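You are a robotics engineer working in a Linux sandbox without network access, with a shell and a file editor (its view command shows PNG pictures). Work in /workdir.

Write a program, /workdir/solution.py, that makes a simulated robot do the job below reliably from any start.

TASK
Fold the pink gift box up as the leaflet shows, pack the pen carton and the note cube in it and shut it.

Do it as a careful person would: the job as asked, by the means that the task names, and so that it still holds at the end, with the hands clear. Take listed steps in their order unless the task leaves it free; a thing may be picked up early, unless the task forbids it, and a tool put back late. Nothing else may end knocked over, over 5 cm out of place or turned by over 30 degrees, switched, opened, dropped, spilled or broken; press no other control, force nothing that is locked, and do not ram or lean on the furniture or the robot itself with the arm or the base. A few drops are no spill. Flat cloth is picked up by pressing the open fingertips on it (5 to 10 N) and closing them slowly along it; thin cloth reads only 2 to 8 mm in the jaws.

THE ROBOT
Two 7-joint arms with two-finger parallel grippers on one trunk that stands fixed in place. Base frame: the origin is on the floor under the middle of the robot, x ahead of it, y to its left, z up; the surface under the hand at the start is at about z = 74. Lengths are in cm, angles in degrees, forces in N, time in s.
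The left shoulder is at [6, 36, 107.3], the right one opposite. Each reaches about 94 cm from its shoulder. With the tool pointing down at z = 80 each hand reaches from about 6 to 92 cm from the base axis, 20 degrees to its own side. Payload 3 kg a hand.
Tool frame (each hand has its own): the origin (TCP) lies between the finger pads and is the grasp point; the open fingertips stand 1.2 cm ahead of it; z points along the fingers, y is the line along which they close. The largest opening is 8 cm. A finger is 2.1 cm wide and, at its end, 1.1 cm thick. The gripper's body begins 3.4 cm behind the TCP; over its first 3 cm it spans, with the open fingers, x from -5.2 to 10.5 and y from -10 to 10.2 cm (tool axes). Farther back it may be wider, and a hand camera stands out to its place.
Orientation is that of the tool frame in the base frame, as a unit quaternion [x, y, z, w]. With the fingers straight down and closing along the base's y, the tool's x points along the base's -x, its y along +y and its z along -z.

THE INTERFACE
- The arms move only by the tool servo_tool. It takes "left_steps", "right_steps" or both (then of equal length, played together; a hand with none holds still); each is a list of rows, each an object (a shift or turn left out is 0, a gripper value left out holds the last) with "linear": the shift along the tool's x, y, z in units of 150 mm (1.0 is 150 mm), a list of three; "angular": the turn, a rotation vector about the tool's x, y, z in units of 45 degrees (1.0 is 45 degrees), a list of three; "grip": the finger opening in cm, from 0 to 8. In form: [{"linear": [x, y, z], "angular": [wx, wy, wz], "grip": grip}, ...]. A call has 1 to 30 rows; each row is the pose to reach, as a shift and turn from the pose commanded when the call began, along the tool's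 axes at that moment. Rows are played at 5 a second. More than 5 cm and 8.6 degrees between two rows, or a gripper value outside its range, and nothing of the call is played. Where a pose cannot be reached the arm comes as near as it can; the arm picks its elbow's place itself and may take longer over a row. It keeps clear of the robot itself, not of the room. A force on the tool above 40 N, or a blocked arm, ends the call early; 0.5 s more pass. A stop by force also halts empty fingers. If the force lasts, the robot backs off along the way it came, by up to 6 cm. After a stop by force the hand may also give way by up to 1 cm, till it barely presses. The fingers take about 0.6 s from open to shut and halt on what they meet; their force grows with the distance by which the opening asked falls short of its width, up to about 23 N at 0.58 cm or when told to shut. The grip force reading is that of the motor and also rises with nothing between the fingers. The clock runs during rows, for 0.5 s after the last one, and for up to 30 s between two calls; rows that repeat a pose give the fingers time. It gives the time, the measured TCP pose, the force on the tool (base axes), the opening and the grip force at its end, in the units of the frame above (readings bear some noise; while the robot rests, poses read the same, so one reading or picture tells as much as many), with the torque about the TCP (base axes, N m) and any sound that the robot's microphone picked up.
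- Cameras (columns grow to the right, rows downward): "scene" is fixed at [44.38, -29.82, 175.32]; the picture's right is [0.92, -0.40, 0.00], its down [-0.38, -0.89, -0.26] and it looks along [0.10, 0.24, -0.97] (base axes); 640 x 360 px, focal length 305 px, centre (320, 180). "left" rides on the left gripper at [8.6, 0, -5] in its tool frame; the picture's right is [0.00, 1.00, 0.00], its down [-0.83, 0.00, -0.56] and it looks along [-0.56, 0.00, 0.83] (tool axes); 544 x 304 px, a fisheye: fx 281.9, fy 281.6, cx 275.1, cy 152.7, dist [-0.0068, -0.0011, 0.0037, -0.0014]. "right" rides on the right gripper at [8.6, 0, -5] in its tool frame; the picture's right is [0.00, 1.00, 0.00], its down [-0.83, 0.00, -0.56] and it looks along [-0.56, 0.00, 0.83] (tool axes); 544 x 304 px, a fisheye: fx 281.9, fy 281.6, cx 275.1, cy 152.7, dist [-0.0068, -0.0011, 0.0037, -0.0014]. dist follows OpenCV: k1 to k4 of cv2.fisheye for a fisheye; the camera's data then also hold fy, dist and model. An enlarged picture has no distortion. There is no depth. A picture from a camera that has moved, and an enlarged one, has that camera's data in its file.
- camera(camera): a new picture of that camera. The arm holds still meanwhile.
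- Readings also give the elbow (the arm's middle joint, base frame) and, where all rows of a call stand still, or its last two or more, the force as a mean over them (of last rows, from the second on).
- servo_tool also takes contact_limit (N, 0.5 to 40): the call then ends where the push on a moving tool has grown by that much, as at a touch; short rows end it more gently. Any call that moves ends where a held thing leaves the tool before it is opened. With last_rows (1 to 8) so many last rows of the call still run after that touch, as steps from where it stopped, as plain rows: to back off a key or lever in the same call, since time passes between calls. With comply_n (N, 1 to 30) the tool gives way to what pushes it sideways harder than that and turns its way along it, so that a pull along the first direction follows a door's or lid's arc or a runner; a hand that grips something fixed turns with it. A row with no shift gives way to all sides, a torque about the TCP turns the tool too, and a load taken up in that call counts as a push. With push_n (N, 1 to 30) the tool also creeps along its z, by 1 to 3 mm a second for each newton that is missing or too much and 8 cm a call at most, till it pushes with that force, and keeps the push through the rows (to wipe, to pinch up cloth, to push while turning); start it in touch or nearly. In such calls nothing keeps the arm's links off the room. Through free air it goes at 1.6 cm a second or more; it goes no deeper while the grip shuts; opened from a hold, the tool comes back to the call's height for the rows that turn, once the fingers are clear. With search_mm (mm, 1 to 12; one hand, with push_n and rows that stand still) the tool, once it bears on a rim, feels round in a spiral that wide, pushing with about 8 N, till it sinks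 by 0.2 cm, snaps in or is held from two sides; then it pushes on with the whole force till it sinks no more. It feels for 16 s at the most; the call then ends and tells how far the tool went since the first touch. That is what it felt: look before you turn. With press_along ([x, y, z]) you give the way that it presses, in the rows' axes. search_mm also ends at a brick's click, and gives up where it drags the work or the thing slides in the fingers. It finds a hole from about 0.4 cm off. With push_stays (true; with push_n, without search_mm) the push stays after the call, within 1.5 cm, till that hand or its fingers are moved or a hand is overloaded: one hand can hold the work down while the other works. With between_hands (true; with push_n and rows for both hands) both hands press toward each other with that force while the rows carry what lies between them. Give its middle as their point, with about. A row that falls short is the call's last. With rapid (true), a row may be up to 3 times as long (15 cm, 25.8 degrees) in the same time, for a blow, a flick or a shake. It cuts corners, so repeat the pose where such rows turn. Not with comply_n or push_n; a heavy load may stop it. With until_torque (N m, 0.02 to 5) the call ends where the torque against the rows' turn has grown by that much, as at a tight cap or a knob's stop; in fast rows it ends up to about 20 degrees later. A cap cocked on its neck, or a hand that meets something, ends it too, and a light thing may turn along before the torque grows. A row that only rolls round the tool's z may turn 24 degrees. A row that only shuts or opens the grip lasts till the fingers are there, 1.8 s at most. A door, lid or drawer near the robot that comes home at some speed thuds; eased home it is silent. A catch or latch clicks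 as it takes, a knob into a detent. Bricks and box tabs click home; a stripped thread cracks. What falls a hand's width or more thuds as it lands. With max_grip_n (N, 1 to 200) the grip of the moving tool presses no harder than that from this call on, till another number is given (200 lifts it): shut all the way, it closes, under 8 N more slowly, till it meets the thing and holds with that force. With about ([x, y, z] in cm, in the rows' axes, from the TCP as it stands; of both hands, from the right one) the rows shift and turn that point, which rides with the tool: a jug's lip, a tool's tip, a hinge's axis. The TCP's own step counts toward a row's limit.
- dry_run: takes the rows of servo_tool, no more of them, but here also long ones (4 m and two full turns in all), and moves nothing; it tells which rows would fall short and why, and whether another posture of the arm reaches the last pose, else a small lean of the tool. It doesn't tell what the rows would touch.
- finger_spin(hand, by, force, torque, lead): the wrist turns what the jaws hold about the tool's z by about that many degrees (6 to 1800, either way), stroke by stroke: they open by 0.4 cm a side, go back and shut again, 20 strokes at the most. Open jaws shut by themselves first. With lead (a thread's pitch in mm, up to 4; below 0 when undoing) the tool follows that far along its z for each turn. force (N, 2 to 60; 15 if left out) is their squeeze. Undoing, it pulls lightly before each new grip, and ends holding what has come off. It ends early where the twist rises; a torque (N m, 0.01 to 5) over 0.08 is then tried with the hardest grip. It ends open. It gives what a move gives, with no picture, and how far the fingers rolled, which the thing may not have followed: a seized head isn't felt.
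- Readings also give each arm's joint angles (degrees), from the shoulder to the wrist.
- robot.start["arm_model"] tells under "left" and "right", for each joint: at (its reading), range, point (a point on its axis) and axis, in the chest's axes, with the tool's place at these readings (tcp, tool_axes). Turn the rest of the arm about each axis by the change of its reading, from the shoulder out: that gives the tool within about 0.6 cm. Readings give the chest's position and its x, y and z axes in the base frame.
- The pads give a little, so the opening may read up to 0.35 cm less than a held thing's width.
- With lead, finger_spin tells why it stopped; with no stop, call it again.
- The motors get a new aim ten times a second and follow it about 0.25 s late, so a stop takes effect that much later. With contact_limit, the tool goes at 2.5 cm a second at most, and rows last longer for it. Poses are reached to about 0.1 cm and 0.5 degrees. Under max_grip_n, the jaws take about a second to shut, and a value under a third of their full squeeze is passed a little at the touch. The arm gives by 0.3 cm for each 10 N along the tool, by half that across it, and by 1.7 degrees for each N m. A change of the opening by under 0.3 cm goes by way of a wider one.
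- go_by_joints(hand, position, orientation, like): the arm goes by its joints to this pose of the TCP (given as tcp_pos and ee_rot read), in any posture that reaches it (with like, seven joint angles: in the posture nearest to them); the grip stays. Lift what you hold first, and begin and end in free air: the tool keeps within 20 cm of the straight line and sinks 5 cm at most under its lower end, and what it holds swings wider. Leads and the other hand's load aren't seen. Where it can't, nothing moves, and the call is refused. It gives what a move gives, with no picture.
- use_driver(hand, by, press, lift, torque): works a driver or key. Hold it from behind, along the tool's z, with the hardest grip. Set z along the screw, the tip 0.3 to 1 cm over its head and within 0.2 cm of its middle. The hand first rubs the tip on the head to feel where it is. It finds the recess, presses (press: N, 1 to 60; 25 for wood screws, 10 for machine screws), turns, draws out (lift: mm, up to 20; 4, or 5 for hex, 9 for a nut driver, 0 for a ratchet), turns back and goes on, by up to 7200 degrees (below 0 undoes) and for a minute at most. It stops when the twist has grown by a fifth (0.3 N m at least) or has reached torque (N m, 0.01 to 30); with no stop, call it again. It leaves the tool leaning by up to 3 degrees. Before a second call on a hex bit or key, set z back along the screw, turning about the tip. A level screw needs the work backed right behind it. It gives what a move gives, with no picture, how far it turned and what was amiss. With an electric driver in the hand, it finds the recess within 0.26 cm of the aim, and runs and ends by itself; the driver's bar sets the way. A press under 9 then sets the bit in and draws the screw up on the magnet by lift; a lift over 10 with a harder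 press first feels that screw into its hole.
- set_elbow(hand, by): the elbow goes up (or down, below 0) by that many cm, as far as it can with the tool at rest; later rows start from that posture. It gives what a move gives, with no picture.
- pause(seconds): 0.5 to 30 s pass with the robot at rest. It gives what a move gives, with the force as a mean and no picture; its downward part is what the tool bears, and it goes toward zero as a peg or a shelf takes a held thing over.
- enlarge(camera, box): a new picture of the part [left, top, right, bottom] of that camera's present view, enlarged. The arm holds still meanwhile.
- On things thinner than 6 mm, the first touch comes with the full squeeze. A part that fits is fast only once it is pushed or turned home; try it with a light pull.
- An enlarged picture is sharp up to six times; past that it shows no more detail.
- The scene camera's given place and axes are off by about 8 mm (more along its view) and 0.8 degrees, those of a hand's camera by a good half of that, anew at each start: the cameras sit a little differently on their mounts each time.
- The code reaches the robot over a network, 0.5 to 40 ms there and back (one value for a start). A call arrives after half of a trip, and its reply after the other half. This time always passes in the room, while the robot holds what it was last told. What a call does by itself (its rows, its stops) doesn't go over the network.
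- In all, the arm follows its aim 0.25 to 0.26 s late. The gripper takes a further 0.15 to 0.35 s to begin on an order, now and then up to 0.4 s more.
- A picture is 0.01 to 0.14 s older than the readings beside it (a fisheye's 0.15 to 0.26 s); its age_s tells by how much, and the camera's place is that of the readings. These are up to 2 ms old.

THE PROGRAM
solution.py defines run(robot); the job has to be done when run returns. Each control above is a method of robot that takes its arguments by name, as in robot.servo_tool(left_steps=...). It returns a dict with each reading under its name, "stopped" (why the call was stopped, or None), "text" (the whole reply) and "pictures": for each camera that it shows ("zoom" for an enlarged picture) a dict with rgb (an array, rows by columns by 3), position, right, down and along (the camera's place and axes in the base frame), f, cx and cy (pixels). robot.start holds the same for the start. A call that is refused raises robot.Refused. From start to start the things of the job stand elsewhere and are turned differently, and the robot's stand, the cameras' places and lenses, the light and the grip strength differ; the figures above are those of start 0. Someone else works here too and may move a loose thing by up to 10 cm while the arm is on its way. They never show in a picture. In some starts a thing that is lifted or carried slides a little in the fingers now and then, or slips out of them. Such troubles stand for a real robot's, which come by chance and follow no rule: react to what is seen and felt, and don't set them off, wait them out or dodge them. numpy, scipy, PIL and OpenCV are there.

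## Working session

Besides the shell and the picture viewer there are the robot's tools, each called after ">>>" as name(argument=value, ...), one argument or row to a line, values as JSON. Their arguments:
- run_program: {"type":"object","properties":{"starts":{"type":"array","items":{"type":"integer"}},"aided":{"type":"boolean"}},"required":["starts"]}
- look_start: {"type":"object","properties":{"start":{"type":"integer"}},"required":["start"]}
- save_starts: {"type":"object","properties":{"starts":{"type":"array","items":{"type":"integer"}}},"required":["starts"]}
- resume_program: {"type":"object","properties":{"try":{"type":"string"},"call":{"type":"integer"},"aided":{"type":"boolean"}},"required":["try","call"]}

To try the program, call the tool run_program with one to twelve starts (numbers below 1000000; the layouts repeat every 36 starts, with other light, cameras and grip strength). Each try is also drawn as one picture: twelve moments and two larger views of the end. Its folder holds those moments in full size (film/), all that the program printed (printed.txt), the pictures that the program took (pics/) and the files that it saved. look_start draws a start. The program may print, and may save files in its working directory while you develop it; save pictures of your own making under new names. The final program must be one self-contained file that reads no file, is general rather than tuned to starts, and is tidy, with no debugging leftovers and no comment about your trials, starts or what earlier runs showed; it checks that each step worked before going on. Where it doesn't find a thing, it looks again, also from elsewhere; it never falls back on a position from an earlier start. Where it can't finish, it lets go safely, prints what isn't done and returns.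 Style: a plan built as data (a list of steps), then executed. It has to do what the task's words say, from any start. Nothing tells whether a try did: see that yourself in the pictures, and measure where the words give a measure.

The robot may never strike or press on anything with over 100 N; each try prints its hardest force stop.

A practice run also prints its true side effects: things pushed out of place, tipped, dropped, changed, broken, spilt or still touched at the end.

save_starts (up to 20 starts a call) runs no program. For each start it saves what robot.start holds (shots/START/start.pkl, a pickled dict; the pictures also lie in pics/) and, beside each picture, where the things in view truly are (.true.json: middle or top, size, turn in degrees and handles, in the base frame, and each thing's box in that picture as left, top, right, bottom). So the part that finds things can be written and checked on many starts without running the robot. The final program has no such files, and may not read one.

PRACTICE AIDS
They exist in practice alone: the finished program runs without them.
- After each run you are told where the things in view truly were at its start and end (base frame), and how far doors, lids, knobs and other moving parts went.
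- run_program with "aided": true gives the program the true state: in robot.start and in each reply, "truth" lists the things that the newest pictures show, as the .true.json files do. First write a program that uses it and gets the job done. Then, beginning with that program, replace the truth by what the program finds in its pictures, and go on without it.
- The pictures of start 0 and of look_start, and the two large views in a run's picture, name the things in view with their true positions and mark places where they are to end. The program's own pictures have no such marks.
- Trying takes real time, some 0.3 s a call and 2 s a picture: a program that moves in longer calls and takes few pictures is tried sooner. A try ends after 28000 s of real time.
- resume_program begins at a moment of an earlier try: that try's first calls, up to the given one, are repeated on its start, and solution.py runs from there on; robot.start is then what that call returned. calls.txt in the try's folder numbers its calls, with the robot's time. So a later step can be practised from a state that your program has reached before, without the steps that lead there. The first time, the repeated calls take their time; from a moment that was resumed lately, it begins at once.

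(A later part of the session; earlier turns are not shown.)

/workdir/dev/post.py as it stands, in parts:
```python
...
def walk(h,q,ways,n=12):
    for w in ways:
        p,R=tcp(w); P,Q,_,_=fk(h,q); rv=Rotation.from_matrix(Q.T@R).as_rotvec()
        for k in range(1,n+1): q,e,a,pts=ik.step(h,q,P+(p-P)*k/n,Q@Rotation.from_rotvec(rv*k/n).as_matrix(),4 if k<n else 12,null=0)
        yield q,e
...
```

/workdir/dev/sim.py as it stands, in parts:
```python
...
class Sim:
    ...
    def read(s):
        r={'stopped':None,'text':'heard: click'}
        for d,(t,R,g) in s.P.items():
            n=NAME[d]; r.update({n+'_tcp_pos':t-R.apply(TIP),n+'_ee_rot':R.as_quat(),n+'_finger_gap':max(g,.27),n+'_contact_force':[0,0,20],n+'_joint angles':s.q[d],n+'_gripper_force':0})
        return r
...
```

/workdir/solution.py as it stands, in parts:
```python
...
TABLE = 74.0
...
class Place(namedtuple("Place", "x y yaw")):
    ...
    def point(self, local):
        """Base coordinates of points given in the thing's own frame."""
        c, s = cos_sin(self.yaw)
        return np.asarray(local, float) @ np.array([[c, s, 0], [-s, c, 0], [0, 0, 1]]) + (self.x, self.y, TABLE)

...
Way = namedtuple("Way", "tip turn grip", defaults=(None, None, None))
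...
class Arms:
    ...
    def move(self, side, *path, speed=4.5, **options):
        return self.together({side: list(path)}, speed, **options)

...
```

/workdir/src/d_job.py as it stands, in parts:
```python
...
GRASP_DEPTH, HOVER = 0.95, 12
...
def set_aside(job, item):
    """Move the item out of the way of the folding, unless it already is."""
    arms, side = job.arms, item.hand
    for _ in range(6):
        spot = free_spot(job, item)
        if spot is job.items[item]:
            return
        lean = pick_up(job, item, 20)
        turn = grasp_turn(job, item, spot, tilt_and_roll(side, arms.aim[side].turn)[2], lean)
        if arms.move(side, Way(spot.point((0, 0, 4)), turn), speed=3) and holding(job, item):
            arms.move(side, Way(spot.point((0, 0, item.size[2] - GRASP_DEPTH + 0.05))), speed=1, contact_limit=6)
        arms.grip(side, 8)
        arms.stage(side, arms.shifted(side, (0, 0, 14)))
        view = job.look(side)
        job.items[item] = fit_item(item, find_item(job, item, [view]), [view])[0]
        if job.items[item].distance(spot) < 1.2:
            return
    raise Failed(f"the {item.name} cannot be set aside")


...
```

```bash
cd /workdir && cat src/e_fold.py
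```

```text
# ---------------------------------------------------------------- helpers for folding

def stand_by(job, *sides):
    """Bring hands that are clear of the box to their waiting places beside it."""
    job.arms.settle({side: [job.at(side * 27, -5, 24, FACING, 8)] for side in sides})
    for side in sides:
        job.arms.ease(side)


def measure(job, sides, doubts=(), otherwise=()):
    """Update the box's place, and the creases in doubt, from these hands' pictures. Tells whether it had stayed put.

    otherwise lists crease angles that the box may have in place of the expected ones.
    """
    before, views = job.box, [job.look(side) for side in sides]

    def best_fit(*places):
        fits = [fit_box(place, {**job.folds, **folds}, dict(doubts), views)
                for place in places for folds in ({}, *otherwise)]
        return max(fits, key=lambda fit: fit[2])

    fit = best_fit(before)
    if fit[2] < 0.55 and not job.anchor:
        fit = best_fit(before, search_box(before, job.folds, views + [job.look("scene")]))
    require(fit[2] > 0.3, "the box is not where and as it should be")
    job.box, job.folds, _ = fit
    return job.box.same_as(before)


def confirm(job, side, expected, doubts, least, complaint, otherwise=()):
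    """Check that creases are bent by at least these angles. Before giving up, look again from higher up."""
    for rise in (0, 4, 4):
        if rise:
            job.arms.stage(side, job.arms.shifted(side, (0, 0, rise)))
        job.folds.update(expected)
        with suppress(Failed):
            measure(job, [side], doubts, otherwise)
            if all(job.folds[name] / angle >= 1 for name, angle in least.items()):
                return
    raise Failed(complaint)


def press(job, side, u, v, turn, opening):
    """Pin the card to the table with both fingertips."""
    arms = job.arms
    touching = CARD + corner_drop(turn, opening)
    arms.stage(side, job.at(u, v, 4, turn, opening), job.at(u, v, touching + 1))
    depth = 0.65
    for _ in range(6):
        with suppress(Blocked):
            arms.move(side, job.at(u, v, touching - depth), STILL, speed=0.2)
        lacking = 16.5 - arms.force(side)[2]
        if abs(lacking) < 4.5:
            return
        depth = min(1.4, depth + 0.022 * lacking)
    raise Failed("the fingertips found nothing to press on")


class Anchor:
    """A hand that holds the box by its front wall, with the fingertips this far from the middle and from the crease."""

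    def __init__(self, job, side, u, lean, out=2.4):
        self.job, self.side, self.u, self.lean, self.out = job, side, u, lean, out
        self.frame = job.box

    def way(self, angle, tilt=0.0, lift=0.0, out=None, grip=None):
        """The hand on the wall at this angle, with the floor tilted up about its back crease."""
        (c, s), (wall_c, wall_s), out = cos_sin(tilt), cos_sin(tilt + angle), out or self.out
        return self.job.at(self.side * self.u, HALF_DEPTH * (1 - 2 * c) - out * wall_c,
                           CARD / 2 + lift + 2 * HALF_DEPTH * s + out * wall_s,
                           along_wall(self.side, tilt + angle, self.lean), grip, self.frame)

    def take(self, angle):
        """Straddle the wall and grip it, after a last look with the other hand from close by."""
        arms = self.job.arms
        for _ in range(4):
            self.frame = self.job.box
            arms.stage(self.side, self.way(angle, out=7.8, grip=4))
            if not measure(self.job, [-self.side]):
                continue
            self.frame = self.job.box
            arms.move(self.side, self.way(angle), speed=1.5, contact_limit=15)
            arms.grip(self.side, 0)
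            if self.holds():
                self.job.anchor = self
                return
            self.let_go(angle)
        raise Failed("the front wall cannot be gripped")

    def holds(self):
        return 0.12 < self.job.arms.gap(self.side) < 0.5

    def bend(self, start, end, lift=-0.3):
        """Turn the wall about its crease; a lift below zero presses the box on the table."""
        self.job.arms.move(self.side, *(self.way(angle, lift=lift) for angle in sweep(start, end, 6)), STILL)

    def bear_down(self, angle, depth):
        """Press the box gently on the table."""
        self.job.arms.move(self.side, self.way(angle, lift=-depth), STILL, speed=0.08)

    def carry(self, angle, place):
        self.job.arms.move(self.side, self.way(angle, lift=0.1))
        self.job.box = self.frame = place
        self.job.arms.move(self.side, self.way(angle, lift=0.1), STILL, speed=1.2)

    def set_down(self, path):
        """Follow a path that ends with the floor on the table. A wall that has crept in the fingers is gripped anew."""
        arms = self.job.arms
        if not arms.move(self.side, *path, STILL, contact_limit=18):
            arms.grip(self.side, 1.5)
            arms.stage(self.side, path[-1])
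            arms.grip(self.side, 0)

    def let_go(self, angle, opening=4):
        self.job.arms.move(self.side, self.way(angle))
        self.job.arms.grip(self.side, opening)
        self.job.arms.move(self.side, self.way(angle, out=8), speed=2)
        self.job.anchor = None


# ---------------------------------------------------------------- front and back wall

PINNING_FLAP = along_wall(RIGHT, 90, 12)


def under_front_wall(job, angle, pitch):
    """Fingertips that push the front wall from outside while it stands at this angle.

    They draw back a little as the wall rises, so that its edge slides down them and cannot wedge.
    """
    (c, s), (pitch_c, pitch_s) = cos_sin(angle), cos_sin(pitch)
    along, outward, depth = np.array([-c, s]), np.array([-s, -c]), np.interp(angle, (0, 35, 50), (1.75, 1.15, 1.3))
    edge = (-HALF_DEPTH, CARD / 2) + WALL * along + CARD / 2 * outward
    inward = np.array([pitch_c, -pitch_s]) if angle < pitch else -along
    tip = edge + depth * inward - 1.05 * np.array([pitch_s, pitch_c])
    return job.at(0, *tip, from_front(pitch))


def swing_front_wall_up(job, side, pitch):
    arms, below = job.arms, under_front_wall(job, 0, pitch)
    below = below._replace(tip=below.tip - (0, 0, 0.8))
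    arms.stage(side, below._replace(tip=below.tip - 4 * below.turn.apply([0, 0, 1])), below, speed=2)
    rising = [under_front_wall(job, angle, np.interp(angle, (0, 30, 100), (pitch, 45, 35)))
              for angle in sweep(0, 100, 5)]
    if arms.move(side, *rising[:9], speed=0.3, contact_limit=13):
        arms.move(side, *rising[9:], STILL, STILL, *rising[:9:-2], speed=2)
    arms.move(side, job.at(0, -13, 4, from_front(48)), speed=2)


def lift_front_wall(job):
    """Pin the floor and lift the overhanging front wall. Near the robot's body the lifting hand has to be steeper."""
    arms, side = job.arms, LEFT if job.box.y > 9 else RIGHT
    pitch = np.interp(job.box.x, (35.5, 37.3, 40.5), (62, 57, 45))
    pinning = upright(0, 1) * about("y", -20)
    arms.settle({-side: [job.at(-side * 26, 10, 14, upright(-side, 0), 6)],
                 side: [job.at(side * 9, 3, 14, upright(0, 1), 3), job.at(0, -7, 11),
                        job.at(0, -14, 4, from_front(pitch))]})
    arms.move(-side, job.at(-side * 12, 10, 12, upright(0, 1)), job.at(0, 2, 6, pinning))
    with suppress(Blocked):
        press(job, -side, 0, 0.5, pinning, 6)
        if measure(job, [side]):
            swing_front_wall_up(job, side, pitch)
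    arms.move(-side, arms.shifted(-side, (0, 0, 1.5)), job.at(-side * 12, 5, 10, upright(0, 1)),
              job.at(-side * 25, 6, 18, upright(-side, 0), 8))
    arms.settle({side: [arms.shifted(side, (-1, 0, 6)), job.at(side * 3, -6, 14, upright(0, 1)),
                        job.at(side * 10, 3, 16), job.at(side * 20, 4, 18, upright(side, 0), 8)], -side: []})


def break_front_crease(job):
    """Lift the front wall till it stays up far enough to be gripped."""
    for _ in range(3):
        lift_front_wall(job)
        job.folds["front"] = 48
        measure(job, SIDES, {"front": 10}, [{"front": 5}, {"front": 25}])
        if job.folds["front"] > 37:
            return
        slide_to_edge(job)
    raise Failed("the front wall does not come up")


def carry_blank_in(job):
    """Take the raised front wall and carry the blank onto the table."""
    arms, anchor = job.arms, Anchor(job, RIGHT, 7.5, 11)
    angle = max(job.folds["front"], np.interp(job.box.x, (36, 39), (58, 50)))
    arms.ease(RIGHT)
    arms.swing(RIGHT, job.at(2, 45, 19, along_wall(RIGHT, 52, anchor.lean), frame=ROOM), WRIST_OVER)
    arms.move(RIGHT, job.at(8, -9, 12, along_wall(RIGHT, angle, anchor.lean), 4))
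    anchor.take(angle)
    anchor.bend(angle, 62, lift=0.1)
    anchor.carry(62, job.flat_place)
    job.folds["front"] = 62


def break_back_crease(job):
    """Pin the back wall and swing the floor up by the front wall, so that the lid no longer lies flat."""
    arms, anchor = job.arms, job.anchor
    pinning = about("y", -16) * upright(0, 1) * about("y", -15)
    arms.move(LEFT, job.at(-14, 8, 11, upright(-1, 1), 0), job.at(-8, 9, 6, pinning))
    press(job, LEFT, -8, 9, pinning, 0)

    def swing(start, end):
        return [anchor.way(62 - 0.18 * tilt, tilt, lift=0.15) for tilt in sweep(start, end, 5)]

    with suppress(OutOfReach):
        arms.move(RIGHT, *swing(0, 60), *[STILL] * 3)
    arms.move(RIGHT, *swing(50, 25))
    arms.move(LEFT, arms.shifted(LEFT, (0, 0, 2)), speed=1)
    arms.move(LEFT, job.at(-10, 8, 16, upright(-1, 1), 8), job.at(-18, 0, 20, upright(-1, 0)))
    anchor.set_down(swing(25, 0))
    arms.stage(RIGHT)
    confirm(job, LEFT, {"back": 21}, {"back": 8}, {"back": 13}, "the back wall has not come up")


def on_front_edge(job, angle, above=0.0):
    """Shut fingertips that push the front wall's upper edge from outside while it stands at this angle."""
    c, s = cos_sin(angle)
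    return job.at(-7.5, -HALF_DEPTH - WALL * c - 0.45, WALL * s - 0.15 * c + above, upright(-1, 0), 0)


def set_front_wall(job):
    """Press the front wall far over and hold it, so that it springs back to about upright."""
    arms, anchor = job.arms, job.anchor
    anchor.bend(62, 120, lift=0.15)
    job.folds["front"] = 120
    measure(job, [LEFT])
    arms.stage(LEFT, on_front_edge(job, 120, 5), on_front_edge(job, 120, 1))
    arms.move(LEFT, on_front_edge(job, 120), STILL, speed=0.4)
    anchor.let_go(120, opening=2.5)
    arms.move(RIGHT, job.at(18.5, 0, 10, PINNING_FLAP, 7), speed=2)
    arms.move(LEFT, *(on_front_edge(job, angle) for angle in sweep(120, 143, 4)), STILL)
    press(job, RIGHT, 18.5, 1, PINNING_FLAP, 7)
    arms.wait(14)
    arms.move(LEFT, *(on_front_edge(job, angle) for angle in sweep(143, 84, 6)), on_front_edge(job, 84, 5))
    job.folds["front"] = 82


def behind_flap(job, angle, gap=0.0):
    """Fingertips behind the far edge of the blank while back wall and lid stand at this angle."""
    c, s = cos_sin(angle)
    length = np.interp(angle, (80, 100), (21.85, 20.25))
    height = 20.25 * s + np.interp(angle, (45, 55), (-1.05, 0.15))
    way = job.at(-3, HALF_DEPTH + length * c + 1.2 + gap, height, FACING, 0)
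    return way._replace(turn=reaching(LEFT, way.tip) * way.turn)


def push_back_wall_over(job):
    """Push lid and back wall far over and hold them, while the other hand pins the blank."""
    arms, resting = job.arms, job.folds["back"] - 3
    start = behind_flap(job, resting, gap=1.2)
    arms.move(LEFT, job.at(-10, 10, max(18, start.tip[2] - TABLE + 6), upright(-1, -1)),
              start._replace(tip=start.tip + (0, 0, 9)))
    arms.stage(LEFT, start)
    arms.move(LEFT, *(behind_flap(job, angle) for angle in (*sweep(resting, 130, 5), *sweep(133, 148, 3))))
    arms.wait(12)
    arms.move(LEFT, *(behind_flap(job, angle) for angle in sweep(145, 70, 5)), job.at(-3, 17, 25), job.at(-27, 14, 25))
    arms.move(RIGHT, arms.shifted(RIGHT, (0, 0, 3)), job.at(24, -4, 16, upright(1, 0)))
    stand_by(job, LEFT, RIGHT)


def set_back_wall(job):
    """Bend the back wall over till it is seen to stay nearly upright."""
    for _ in range(3):
        push_back_wall_over(job)
        job.folds.update(back=76, lid=0)
        measure(job, SIDES, {"front": 8, "back": 8, "lid": 5}, [{"back": angle} for angle in (20, 40, 58)])
        require(job.folds["front"] > 62, "the front wall does not stand")
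        job.folds["front"] = 82
        if job.folds["back"] > 66:
            return
        job.arms.move(RIGHT, job.at(24, -3, 20, upright(1, 0), 7))
        job.arms.swing(RIGHT, job.at(20, 0, 16, PINNING_FLAP), ELBOW_OUT)
        press(job, RIGHT, 18.5, 1, PINNING_FLAP, 7)
    raise Failed("the back wall does not stand")


def hold_box(job, side, u, lean, out):
    """Take the front wall with this hand, stand it upright and bring the box square to its working place."""
    anchor = Anchor(job, side, u, lean, out)
    angle = job.folds["front"]
    job.arms.move(side, job.at(side * 22, -8, 20, upright(side, 0), 4))
    job.arms.swing(side, job.at(side * u, -9, 13, along_wall(side, angle, lean)), ELBOW_OUT)
    anchor.take(angle)
    anchor.bend(angle, 88, lift=0.1)
    anchor.carry(88, job.work_place)
    anchor.bear_down(88, 0.3)
    job.folds["front"] = 88
    measure(job, [-side], {"back": 4})


def release_box(job):
    """Let go of the front wall and look at the box."""
    anchor, side = job.anchor, job.anchor.side
    anchor.let_go(88)
    job.arms.move(side, job.at(side * anchor.u, -13, 14, upright(side, 0)), job.at(side * 22, -12, 20))
    measure_afresh(job)


def measure_afresh(job):
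    """With both hands back at their waiting places, see where the box now is."""
    stand_by(job, LEFT, RIGHT)
    measure(job, SIDES, {"back": 3, "lid": 8})


# ---------------------------------------------------------------- the sides

def at_ear(job, side, end, angle, wall, opening):
    """One finger outside an ear that stands at this angle. end is -1 for the front ear, 1 for the back ear."""
    (wall_c, wall_s), (c, s) = cos_sin(wall), cos_sin(angle)
    along, inward = np.array([0, end * wall_c, wall_s]), np.array([0, -end * wall_s, wall_c])
    out = np.array([side, 0, 0])
    root = (side * 9.49, end * HALF_DEPTH, CARD / 2) + 1.7 * along
    u, v, z = root + (3.7 * c + 0.15 * s) * out + (3.7 * s - 0.15 * c) * inward
    return job.at(u + side * 0.6, v - end * opening / 2, max(1.7, z - 0.7), from_side(side, 35), opening)


def fold_ears(job, side):
    """Turn the front ear and the back ear in, first one by one and then both together."""
    arms, back = job.arms, job.folds["back"]

    def outside(way, out, up=0.0):
        return way._replace(tip=job.box.point(job.box.local(way.tip) + (side * out, 0, up)))

    start = at_ear(job, side, -1, -25, 88, 3)
    arms.move(side, job.at(side * 27, -7, 18, from_side(side, 60), 3), outside(start, 6, 8))
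    arms.stage(side, outside(start, 4))
    arms.move(side, start, *(at_ear(job, side, -1, angle, 88, 3) for angle in sweep(-20, 70, 10)), *[STILL] * 4)
    start = at_ear(job, side, 1, -25, back, 7)
    arms.move(side, job.at(side * 17, -1, 2), job.at(side * 17, 1, 2, grip=7), outside(start, 4), start, speed=3)
    turning = [at_ear(job, side, 1, angle, back, np.interp(angle, (0, 50), (7, 2))) for angle in sweep(-20, 80, 10)]
    arms.move(side, *turning, *[STILL] * 3)
    arms.move(side, job.at(side * 16.5, 1, 2), job.at(side * 16.5, 0.2, 2, grip=8), *[STILL] * 3, speed=3)
    deepest = 8.7 if back < 82 else 9.6
    between = [job.at(side * u, 0.2, 1.8, grip=np.interp(u, (10.3, 13), (5.4, 8))) for u in sweep(14, deepest, 0.7)]
    arms.move(side, *between, STILL)
    arms.wait(4)
    arms.move(side, job.at(side * 16, 0, 2.5, grip=4.4), job.at(side * 25, -3.6, 4, from_side(side, 45), 0), speed=2)
    job.folds.update({("front ear", side): 60, ("back ear", side): 55})


def press_ears_home(job, side):
    """Bend both ears much further, for a side whose walls can no longer give way to the rising side wall."""
    arms, turn = job.arms, from_front(75) * about("z", 180)
    arms.move(side, job.at(side * 28, -3, 12, from_side(side, 70)), job.at(side * 26, -2, 12, turn))
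    for v, z, deepest, leaving in ((-2.6, 2.4, 9.8, (15, 2.6)), (1.9, 3.0, 7.0, (7.4, 7))):
        arms.stage(side, job.at(side * 15, v, z))
        arms.move(side, job.at(side * 11, v, z), speed=2)
        with suppress(OutOfReach):
            arms.move(side, job.at(side * deepest, v, z), speed=0.4, contact_limit=7)
        arms.wait(4)
        arms.move(side, job.at(side * leaving[0], v, leaving[1]), speed=1)
    arms.move(side, job.at(side * 26, -2, 12), job.at(side * 28, -3, 12, from_side(side, 70)),
              job.at(side * 25, -3.6, 4, from_side(side, 45)))
    job.folds.update({("front ear", side): 75, ("back ear", side): 75})


def under_side_wall(job, side, angle):
    """Fingertips that push the end of the side flap from outside while it stands at this angle."""
    (c, s), half = cos_sin(angle), np.sqrt(0.5)
    along = np.array([c, s])
    edge = (HALF_WIDTH, CARD / 2) + 11.6 * along + CARD / 2 * np.array([s, -c])
    u, z = edge - 1.5 * (np.array([half, half]) if angle < 45 else along) + 1.05 * np.array([half, -half])
    return job.at(side * u, -3.3, max(z, 1.1), from_side(side, 45))


def raise_side(job, side, wall):
    """Tip the box to get a finger under the side flap, set the box down and swing the flap up.

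    wall is the angle at which the front wall is held meanwhile.
    """
    arms, anchor = job.arms, job.anchor
    anchor.bend(88, wall, lift=0)
    tipping = [anchor.way(wall - min(4, 85 - wall) * tilt / 20, tilt) for tilt in sweep(0, 20, 5)]
    arms.move(-side, *tipping)
    arms.stage(side, job.at(side * 24.5, -3.5, 4), job.at(side * 24.5, -3.5, 1.7), speed=2)
    arms.move(side, job.at(side * 23.3, -3.5, 1.1), job.at(side * 21.1, -3.5, 1.1), speed=0.6)
    anchor.set_down(tipping[::-1])
    anchor.bear_down(wall, 0.25)
    arms.move(side, *(under_side_wall(job, side, angle) for angle in sweep(16, 88, 4)), *[STILL] * 3,
              *(under_side_wall(job, side, angle) for angle in sweep(80, 40, 10)), job.at(side * 24, -3, 9))
    outer = "outer", side
    confirm(job, side, {outer: 37}, {outer: 8}, {outer: 25}, "the side wall has not come up", [{outer: 0}, {outer: 18}])


def over_side(job, side, pad, z, opening=4.6):
    """Jaws across the side wall, with the inner finger's pad at this distance from the middle."""
    return job.at(side * (pad + opening / 2), -1, z, FACING, opening)


def fold_inner_wall(job, side, wall):
    """Bring the side flap upright with the inner finger and bend its upper half over into the box."""
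    arms = job.arms
    rising = [over_side(job, side, HALF_WIDTH + 1.25 + 11.5 * c, 11.5 * s - 1.15)
              for c, s in map(cos_sin, sweep(25, 85, 5))]
    bending = [over_side(job, side, *spot) for spot in ((10.85, 10.3), (9.3, 10), (7.9, 9.1), (7, 7.8), (6.7, 6.8))]
    arms.move(side, job.at(side * 28, -2, 12, from_side(side, 75), 4.6))
    arms.stage(side, job.at(side * 27, -1, 11, FACING))
    arms.move(side, *rising)
    job.anchor.bend(wall, 88)
    arms.move(side, *bending, speed=0.6)


def steady_lid(job, side):
    """Let go of the front wall and push lid and back wall upright, so that the back ear lies low."""
    arms = job.arms
    job.anchor.let_go(88)
    turn = upright(side, 0) * about("y", -10)
    arms.move(side, job.at(side * 14, -8, 14, turn, 0), job.at(side * 14, -4, 26), job.at(side * 10, 18, 26))
    arms.stage(side, job.at(side * 6.5, 18, 18))
    arms.move(side, job.at(side * 6.5, 12, 19.5), job.at(side * 6.5, 6.6, 20), STILL, speed=1)


def push_inner_wall_down(job, side):
    """Press the inner wall down to the floor with the inner finger, and draw it toward the outer wall."""
    arms = job.arms
    down = [over_side(job, side, *spot) for spot in ((6.4, 5.6), (6.3, 4.8), (6.3, 4), (6.4, 2.6))]
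    require(arms.move(side, *down, speed=0.4, contact_limit=15), "the inner wall does not go down")
    arms.move(side, *(over_side(job, side, 10.5 - opening, 2.6, opening) for opening in (4, 3.5, 3, 3, 3)))


def ease_off_lid(job, side):
    """Let the back wall lean out a little, for when it is pushed right in it keeps the side wall's top up."""
    job.arms.move(side, job.at(side * 6.5, 8, 20), STILL, speed=0.5)


def pinch_side(job, side, squeeze, height):
    """Pinch the double wall low, then draw the inner wall down with a light grip. Tells whether the tabs clicked."""
    arms, clicks = job.arms, job.arms.clicks
    arms.move(side, over_side(job, side, 7.4, 1.5, 3), speed=0.4)
    arms.move(side, *[job.at(side * 9.3, -1, 1.5, grip=0)] * 10, max_grip_n=FULL_GRIP)
    arms.move(side, *[Way(grip=0)] * 3, job.at(side * 9.4, -1, height), STILL, speed=0.15, max_grip_n=squeeze)
    arms.move(side, *[Way(grip=3)] * 5, max_grip_n=FULL_GRIP)
    return arms.clicks > clicks


def lock_side(job, side):
    """Pinch the side till its tabs click into the floor."""
    arms, pinches = job.arms, ((5, 0.95), (5, 0.95), (3, 0.8), (8, 0.95), (4, 0.7), (6, 0.8))
    require(any(pinch_side(job, side, *pinch) for pinch in pinches), "the tabs do not click home")
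    arms.move(side, job.at(side * 9.4, -1, 8), job.at(side * 24, -5, 14), speed=2)
    stand_by(job, side)
    job.folds.update({(name, side): angle for name, angle in
                      (("front ear", 89), ("back ear", 89), ("outer", 90), ("rim", 80), ("inner", 100))})
    job.folds.update(front=87, back=87, lid=4)
    measure(job, [side], {"back": 3})


def leave_lid(job, side):
    """Draw the hand that steadied the lid back, up and aside."""
    job.arms.move(side, job.at(side * 6.5, 11, 20), job.at(side * 6.5, 11, 26), job.at(side * 27, 4, 26), speed=3)
```

```bash
cd /workdir && cat src/f_close.py src/z_plan.py
```

```text
# ---------------------------------------------------------------- wings and tuck flap

WING_SWEEP = ((12.3, 4.6, 11.5), (11.8, 3.4, 11.5), (11, 2.4, 11.8), (9.9, 1.8, 12.4),
              (8.6, 1.8, 13), (7.4, 2, 13), (6.3, 2.3, 13))


def fold_wing(job, side):
    """Sweep the lid's wing round with one finger and pinch it flat, so that it springs back to just past square."""
    arms, turn = job.arms, from_side(side, 35)

    def behind(u, v, z):
        return job.at(side * (u + 0.6), v + 3.85, z, turn, 5.5)

    arms.move(side, job.at(side * 25, 4, 16, from_side(side, 60), 5.5), job.at(side * 22, 10, 13, turn))
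    arms.stage(side, behind(18, 8.4, 11.5))
    arms.move(side, behind(12.3, 8.4, 11.5), speed=3)
    arms.move(side, *(behind(*spot) for spot in WING_SWEEP), STILL, speed=0.6)
    arms.move(side, *(job.at(side * 6.9, 6.3, 13, grip=opening) for opening in (5, 4, 3, 2, 0, 0, 0, 0, 0, 0)))
    layers = arms.gap(side)
    arms.move(side, *[job.at(side * 6.9, 5, 13, grip=5)] * 3, job.at(side * 16, 5, 16), speed=2)
    arms.move(side, job.at(side * 25, 0, 20, from_side(side, 60)))
    require(0.36 < layers < 0.8, "the wing has not come round")
    job.folds["wing", side] = 95


def on_lid(ajar, along):
    """v and z of a point on the lid, this far from its crease, when the lid is this many degrees from shut."""
    c, s = cos_sin(ajar)
    return np.array([np.interp(ajar, (92, 110), (5.9, 6.45)) - along * c, 5.63 + along * s])


def lid_ajar(job):
    """How many degrees the lid is from shut."""
    return 180 - job.folds["back"] - job.folds["lid"]


def on_flap(job, ajar, tilt, out=1.1, grip=None):
    """Jaws on the tuck flap, which leans to the front by tilt."""
    c, s = cos_sin(tilt)
    return job.at(-4.5, *(on_lid(ajar, LID) + out * np.array([-s, c])), along_wall(LEFT, 90 - tilt, 7), grip)


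def fold_flap(job):
    """Keep the tuck flap upright and lay the lid back under it. The lid stays leaning back, clear for packing."""
    arms = job.arms
    arms.move(LEFT, job.at(-25, 2, 28, upright(-1, 0), 5))
    arms.swing(LEFT, job.at(-22, 5, 28, upright(-1, 0)), ELBOW_OUT)
    arms.stage(LEFT, job.at(-8, 6.5, 28), on_flap(job, 93, 0, out=6.5))
    arms.move(LEFT, on_flap(job, 93, 0), speed=2)
    require(0.12 < arms.grip(LEFT, 0) < 0.5, "the tuck flap is not in the fingers")
    laying_back = [on_flap(job, ajar, np.interp(ajar, (116, 170), (0, 17))) for ajar in sweep(93, 170, 6)]
    arms.move(LEFT, *laying_back, *[STILL] * 5)
    arms.move(LEFT, *(on_flap(job, ajar, 16) for ajar in sweep(162, 128, 7)))
    arms.grip(LEFT, 4)
    arms.move(LEFT, on_flap(job, 128, 16, out=8), job.at(-24, 6, 24, upright(-1, 0), 8), speed=3)
    confirm(job, LEFT, {"back": 84, "lid": -31, "flap": 50}, {"lid": 8, "flap": 10}, {"lid": -22, "flap": 35},
            "tuck flap and lid are not bent as they should be")


# ---------------------------------------------------------------- packing

Berth = namedtuple("Berth", "v turn roll lean release opening")
Berth.__doc__ = "Where an item goes, how the hand is held, and the height and opening at which it lets go."
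BERTHS = {PEN: Berth(-2.25, upright(-1, 0), 90, 0, 3.9, 4.7), CUBE: Berth(3.05, FACING, 0, 12, 2.0, 6.5)}
OFF_MIDDLE, CARRYING = 1.0, 8.0


def pen_in_fingers(job, lean):
    """The middle of the carried pen carton, from the hand's own picture; None if it has slid far or hangs askew."""
    view, (tip, turn, _) = job.look(PEN.hand), job.arms.pose(PEN.hand)
    faces = [face * (1, 1, -1) + (0, 0, PEN.size[2] - GRASP_DEPTH) for face in block_faces(PEN.size)]

    def faces_of(values, eye=None):
        return [tip + (turn * about("y", lean + values[3])).apply(face + values[:3]) for face in faces]

    def overlap(values):
        covered = view.cover(faces_of(values)) > 0
        return (covered & view.colours["blue"]).sum() - (covered & (view.colours["wood"] | view.colours["pink"])).sum()

    guesses = [np.array([slid - OFF_MIDDLE, 0, 0, tilt])
               for slid, tilt in product(sweep(-5, 2, 0.25), (0, -6, 6, 12))]
    values, share = fit_outline([view], faces_of, max(guesses, key=overlap), (0.5, 0.2, 0.3, 5), PEN.colour)
    end_in_view = view.colours["blue"][:4, 200:350].mean() < 0.15
    well_held = end_in_view and share > 0.3 and abs(values[0] + OFF_MIDDLE) < 2 and abs(values[3]) < 15
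    return np.vstack(faces_of(values)).mean(0) if well_held else None


def let_pen_down(job, u, v, lean):
    """The carton has to lie in the very middle, to leave room for the lid's wings at both its ends."""
    arms, side, release = job.arms, PEN.hand, BERTHS[PEN].release
    for height in (CARRYING, release):
        arms.move(side, job.at(u, v, height), STILL, speed=0.8, contact_limit=6)
        middle = pen_in_fingers(job, lean) if holding(job, PEN) else None
        if middle is None:
            return False
        u -= job.box.local(middle)[0]
        arms.move(side, job.at(u, v, arms.aim[side].tip[2] - TABLE), STILL, speed=0.5, contact_limit=6)
    return arms.height(side) < release + 0.9


def let_cube_down(job, u, v):
    """A cube that comes to stand on the pen carton's edge is tried again a little further back."""
    arms, side, release = job.arms, CUBE.hand, BERTHS[CUBE].release
    for further in (0, 0.3, 0.6):
        if arms.height(side) > release + 0.6 and holding(job, CUBE):
            arms.move(side, job.at(u, v + further, min(arms.height(side) + 0.4, CARRYING)), STILL, speed=0.8)
            arms.move(side, job.at(u, v + further, release), STILL, speed=0.8, contact_limit=6)
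        if arms.height(side) > release + 2.3:
            return False
    return holding(job, CUBE)


def lower_into_box(job, item, lean):
    """Carry the held item in from the front and let it down over its berth. Tells whether it got there."""
    arms, side, berth = job.arms, item.hand, BERTHS[item]
    u, v, _ = (0, berth.v, 0) + OFF_MIDDLE * berth.turn.apply([1, 0, 0])
    turn = berth.turn * about("y", -lean)
    if not arms.move(side, job.at(side * 25, -8, 4.5, turn), job.at(side * 21, -8, CARRYING), speed=3.5):
        return False
    measure(job, [-side])
    arms.stage(side, job.at(0, -8, CARRYING), job.at(u, v, CARRYING), speed=3.5)
    return let_pen_down(job, u, v, lean) if item is PEN else let_cube_down(job, u, v)


def put_back(job, item, source):
    """Carry a badly held item back to where it was picked up, and lay it down to be grasped anew."""
    arms, side = job.arms, item.hand
    u, v, _ = job.box.local(arms.aim[side].tip)
    way_out = job.at(u, v, CARRYING + 1), job.at(u, -8, CARRYING + 1), job.at(side * 25, -8, CARRYING + 1)
    if arms.move(side, *way_out, source, speed=3):
        arms.move(side, Way(np.append(source.tip[:2], TABLE + item.size[2] - GRASP_DEPTH)), speed=1, contact_limit=6)
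    arms.grip(side, 8)
    arms.move(side, arms.shifted(side, (0, 0, 10)))


def packed(job, item, view):
    """Does this picture from above show the item lying on its berth?"""
    place, share = fit_item(item, Place(*job.box.point((0, BERTHS[item].v, 0))[:2], job.box.yaw), [view], CARD)
    u, v, _ = job.box.local((place.x, place.y, 0))
    top = view.cover([place.point(block_faces(item.size)[1])]) > 0
    inside = abs(u) < 9 - item.size[0] / 2 and abs(v) < 6.6 - item.size[1] / 2
    return inside and view.colours[item.colour][top].mean() > 0.2 and (item is CUBE or share > 0.55)


def pack(job, item):
    """Put the item on its berth in the box, and fetch it again if it slides in the fingers or is lost on the way."""
    arms, side, berth = job.arms, item.hand, BERTHS[item]
    for _ in range(8):
        lean = pick_up(job, item, berth.roll, berth.lean, OFF_MIDDLE)
        source = arms.aim[side]
        arrived = lower_into_box(job, item, lean)
        if not arrived and holding(job, item):
            put_back(job, item, source)
            continue
        arms.grip(side, berth.opening)
        arms.move(side, arms.shifted(side, (0, 0, 5)), speed=1.5)
        u, v, _ = job.box.local(arms.aim[side].tip)
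        if not arrived:
            arms.move(side, job.at(u, min(v, -2), 24))
        arms.stage(side, job.at(0, -2.5 * (item is PEN), 14, berth.turn, 8))
        view = job.look(side)
        arms.move(side, job.at(0, -9, 16), job.at(side * 27, -9, 22))
        measure_afresh(job)
        if packed(job, item, view):
            return
        job.items[item] = find_item(job, item, job.look_with_both() + [job.look("scene")])
        u, v, _ = job.box.local((*job.items[item][:2], 0))
        require(abs(u) > 12 or abs(v) > 8, f"the {item.name} has come to lie badly in the box")
    raise Failed(f"the {item.name} keeps slipping from the fingers")


# ---------------------------------------------------------------- shutting the lid

def behind_lid(job, ajar, gap=0.0):
    """Shut fingertips that push the lid from behind: on its far edge at first, then nearer its crease."""
    (c, s), (lean_c, lean_s) = cos_sin(ajar), cos_sin(15)
    face = on_lid(ajar, np.interp(ajar, (47, 55, 72, 80), (6, 7, 11, LID))) + (CARD / 2 + gap) * np.array([s, c])
    tip = face + 1.05 * np.array([lean_c, -lean_s])
    tip -= np.interp(ajar, (67, 80), (0, 0.9)) * np.array([lean_s, lean_c])
    way = job.at(0, *tip, upright(0, 1) * about("y", -15), 0)
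    return way._replace(turn=reaching(LEFT, job.box.point((0, tip[0] + 3.5, 0))) * way.turn)


def at_front(job, v, z):
    """Fingertips that point at the box from the front, one on either side of the front wall's notch."""
    return job.at(0, v, z, from_front(35), 4)


def bring_lid_down(job):
    """With the right hand as a stop on the front wall, push the lid till it is two thirds shut."""
    arms, ajar = job.arms, max(lid_ajar(job) + 3, 55)
    start = behind_lid(job, ajar, gap=1.5)
    arms.together({LEFT: [job.at(-24, 8, 27, upright(-1, 1), 0), job.at(-12, 17, 27, upright(0, 1)),
                          start._replace(tip=np.append(start.tip[:2], TABLE + 25))],
                   RIGHT: [job.at(22, -14, 18, upright(1, 0), 4), job.at(10, -16, 14, upright(0.3, 1)),
                           at_front(job, -14, 7)]})
    arms.settle({LEFT: [start], RIGHT: [at_front(job, -8, 6.2)]}, speed=3)
    arms.move(RIGHT, at_front(job, -6.2, 5.7))
    arms.move(LEFT, *(behind_lid(job, angle) for angle in sweep(ajar, 35, 4)), STILL)


def bend_flap_under(job, lower):
    """Bend the flap under from the front, this much lower than usual. Tells whether the box stayed about where it was.

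    The fingertips keep sliding up the flap, which presses the lid against the other hand and so holds the box.
    """
    def depth_seen():
        place, _, _ = fit_box(job.box, job.folds, {"lid": 3}, [job.look(LEFT)])
        return job.box.local((place.x, place.y, 0))[1]

    job.arms.move(RIGHT, at_front(job, -7.5, 6.1), at_front(job, -12, 6.5), at_front(job, -12, 13), STILL, speed=2)
    job.folds.update(back=90, lid=54, flap=50)
    measure(job, [RIGHT], {"lid": 3, "flap": 5})
    before = depth_seen()
    bending = ((-8.6, 12.6), (-7.6, 11.2), (-6.6, 10.05), (-5.85, 9.3), (-5.3, 8.95 - lower), (-4.42, 8.95 - lower))
    job.arms.move(RIGHT, *(at_front(job, *spot) for spot in bending), STILL, speed=0.4, contact_limit=18)
    slid = np.clip(depth_seen() - before, 0, 3)
    job.box = Place(*job.box.point((0, slid, 0))[:2], job.box.yaw)
    return slid < 0.7


def tuck_flap_in(job, lower):
    """Lower the bent flap behind the front wall with both hands, and let it go once its edge is well inside."""
    arms, stages = job.arms, (10, 17, 22.5, 28.5, 35)
    for ajar in sweep(35, 19, 1.2), sweep(19, 10, 1.2):
        depths = np.interp(ajar, stages, (-6.3, -5.35, -5.02, -4.75, -4.42))
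        heights = np.interp(ajar, stages, (6.85, 6.85, 7.3 - lower / 3, 8.05 - lower / 1.5, 8.95 - lower))
        arms.together({LEFT: [behind_lid(job, angle) for angle in ajar],
                       RIGHT: [at_front(job, *spot) for spot in zip(depths, heights)]}, contact_limit=16)
    arms.move(RIGHT, at_front(job, -9, 7), speed=1)


def press_lid_home(job):
    """Press the lid down till it bears on the box, and push the front wall upright."""
    arms = job.arms
    shut = WALL + CARD / 2 + corner_drop(arms.aim[LEFT].turn)
    arms.move(RIGHT, at_front(job, -9, 4), speed=1, contact_limit=8)
    for _ in range(3):
        arms.move(LEFT, job.at(0, -0.3, shut - 0.5), speed=0.25, contact_limit=16)
        if arms.force(LEFT)[2] > (4 if arms.height(LEFT) < shut + 0.3 else 12):
            break
    arms.move(RIGHT, at_front(job, -6.6, 4), STILL, STILL, speed=0.4, contact_limit=5)


def back_off_lid(job):
    arms = job.arms
    arms.together({LEFT: [arms.shifted(LEFT, (0, 0, 1)), job.at(0, 7, 22)],
                   RIGHT: [at_front(job, -9, 4.5), at_front(job, -15, 11)]}, speed=2)
    arms.move(RIGHT, job.at(12, -16, 16, upright(0.5, 1)), job.at(24, -12, 20, upright(1, 0)))


def measure_lid(job):
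    """Give the lid time to spring back, and see from behind how far it then stands open."""
    job.arms.stage(LEFT, job.at(0, 7, 22, upright(0, 1), 8))
    job.arms.wait(3)
    job.folds.update(back=90, lid=88, flap=90)
    measure(job, [LEFT], {"lid": 8}, [{"lid": 72, "flap": 98}, {"lid": 50, "flap": 55}, {"lid": 25, "flap": 55}])
    job.arms.move(LEFT, job.at(-16, 4, 27, upright(-1, 1)))


def shut_lid(job):
    """Tuck the flap in and press the lid home; if it springs open, try again with the fingertips lower."""
    for lower in (0, 0.3, 0.3, 0.5):
        tucked = lid_ajar(job) < 24
        bring_lid_down(job)
        if not tucked and bend_flap_under(job, lower):
            tuck_flap_in(job, lower)
            tucked = True
        if tucked:
            press_lid_home(job)
        back_off_lid(job)
        measure_lid(job)
        stand_by(job, LEFT, RIGHT)
        if lid_ajar(job) < 4.5:
            return
    raise Failed("the lid does not stay shut")


# ---------------------------------------------------------------- the plan

PLAN = [
    ("look over the table", survey),
    ("set the pen carton aside", set_aside, PEN),
    ("set the note cube aside", set_aside, CUBE),
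    ("slide the flat box to the table's edge", slide_to_edge),
    ("lift the front wall", break_front_crease),
    ("carry the box onto the table", carry_blank_in),
    ("bend the back crease", break_back_crease),
    ("stand the front wall up", set_front_wall),
    ("stand the back wall up", set_back_wall),
    ("hold the box with the right hand", hold_box, RIGHT, 7, 12, 2.4),
    ("fold the left ears in", fold_ears, LEFT),
    ("raise the left side", raise_side, LEFT, 73),
    ("fold the left inner wall over", fold_inner_wall, LEFT, 73),
    ("hold the back wall upright", steady_lid, RIGHT),
    ("push the left inner wall down", push_inner_wall_down, LEFT),
    ("ease off the back wall", ease_off_lid, RIGHT),
    ("lock the left side", lock_side, LEFT),
    ("let go of the back wall", leave_lid, RIGHT),
    ("look at the box", measure_afresh),
    ("hold the box with the left hand", hold_box, LEFT, 7, 12, 2.4),
    ("fold the right ears in", fold_ears, RIGHT),
    ("press the right ears home", press_ears_home, RIGHT),
    ("raise the right side", raise_side, RIGHT, 85),
    ("fold the right inner wall over", fold_inner_wall, RIGHT, 85),
    ("push the right inner wall down", push_inner_wall_down, RIGHT),
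    ("lock the right side", lock_side, RIGHT),
    ("fold the right wing", fold_wing, RIGHT),
    ("let go of the box", release_box),
    ("hold the box with the right hand", hold_box, RIGHT, 1.6, 7, 3.2),
    ("fold the left wing", fold_wing, LEFT),
    ("fold the tuck flap", fold_flap),
    ("let go of the box", release_box),
    ("pack the pen carton", pack, PEN),
    ("pack the note cube", pack, CUBE),
    ("shut the lid", shut_lid),
]


def let_go_safely(job):
    """Set down what is carried, open the jaws and draw both hands back."""
    arms = job.arms
    for side in SIDES:
        with suppress(Failed, job.robot.Refused):
            if arms.holds(side) and arms.gap(side) > 3:
                arms.move(side, arms.shifted(side, (0, 0, TABLE - arms.aim[side].tip[2])), speed=1, contact_limit=5)
            arms.grip(side, arms.gap(side) + 2)
        with suppress(Failed, job.robot.Refused):
            back = arms.aim[side].turn.apply([0, 0, -7])
            arms.move(side, arms.shifted(side, back), arms.shifted(side, back + (0, 0, 12)), speed=2)


def run(robot):
    job = Job(robot)
    for number, (title, step, *details) in enumerate(PLAN):
        try:
            step(job, *details)
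            require(job.anchor is None or job.anchor.holds(), "the front wall has slipped from the fingers")
        except (Failed, robot.Refused, ValueError, IndexError) as trouble:
            let_go_safely(job)
            print(f"Could not {title}: {trouble}.")
            print("Not done:", "; ".join(entry[0] for entry in PLAN[number:]))
            return
    print("The box is folded, packed and shut.")
```

```bash
cd /workdir && python3 - <<'E'
import re
p='src/d_job.py'; s=open(p).read()
a="""            arms.move(side, Way(spot.point((0, 0, item.size[2] - GRASP_DEPTH + 0.05))), speed=1, contact_limit=6)
"""
b="""            arms.move(side, Way(spot.point((0, 0, item.size[2] - GRASP_DEPTH + 0.05))), speed=0.3, contact_limit=6)
"""
assert a in s; open(p,'w').write(s.replace(a,b))
p='src/f_close.py'; s=open(p).read()
a="""        arms.move(side, Way(np.append(source.tip[:2], TABLE + item.size[2] - GRASP_DEPTH)), speed=1, contact_limit=6)
"""
b="""        arms.move(side, Way(np.append(source.tip[:2], TABLE + item.size[2] - GRASP_DEPTH)), speed=0.3, contact_limit=6)
"""
assert a in s; open(p,'w').write(s.replace(a,b))
E
dev/b.sh final && awk 'length>120{print FILENAME": "FNR": "length}' solution.py; python3 -m pyflakes solution.py 2>&1 | head; python3 - <<'E'
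import ast,re
src=open('/workdir/solution.py').read()
t=ast.parse(src)
names=set()
for n in ast.walk(t):
    if isinstance(n,(ast.FunctionDef,ast.ClassDef)): names.add(n.name)
for n in t.body:
    if isinstance(n,ast.Assign):
        for x in ast.walk(n.targets[0]):
            if isinstance(x,ast.Name): names.add(x.id)
for k in sorted(names):
    if len(re.findall(r'\b'+k+r'\b',src))<2: print('unused',k)
print([l for l in src.splitlines() if 'print(' in l or 'open(' in l or 'truth' in l])
E
cp solution.py dev/final_v4.py; wc -l solution.py
```

```text
python3.13: No module named pyflakes
unused run
['def footprint(faces, corner=(MAP_X[0], MAP_Y[0]), shape=MAP.shape[:2]):', '        inside = footprint(faces_at(Place(0, 0, yaw)), (-radius, -radius), (cells, cells)).astype(np.float32)', '    blank = footprint(box_faces(job.box, {}, OVERHEAD)) > 0', '        body = footprint([hand.point(outline) for outline in HAND_OUTLINES])', '    return ndimage.binary_dilation(footprint(faces) > 0, iterations=margin) | lanes', '        if handy[cell] and room[cell] > 11 and not (taken & (footprint([now.point(outline)]) > 0)).any():', '            shape = footprint([Place(0, 0, yaw).point(outline)], (-8, -8), (33, 33))', '            print(f"Could not {title}: {trouble}.")', '            print("Not done:", "; ".join(entry[0] for entry in PLAN[number:]))', '    print("The box is folded, packed and shut.")']
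1764 solution.py
```

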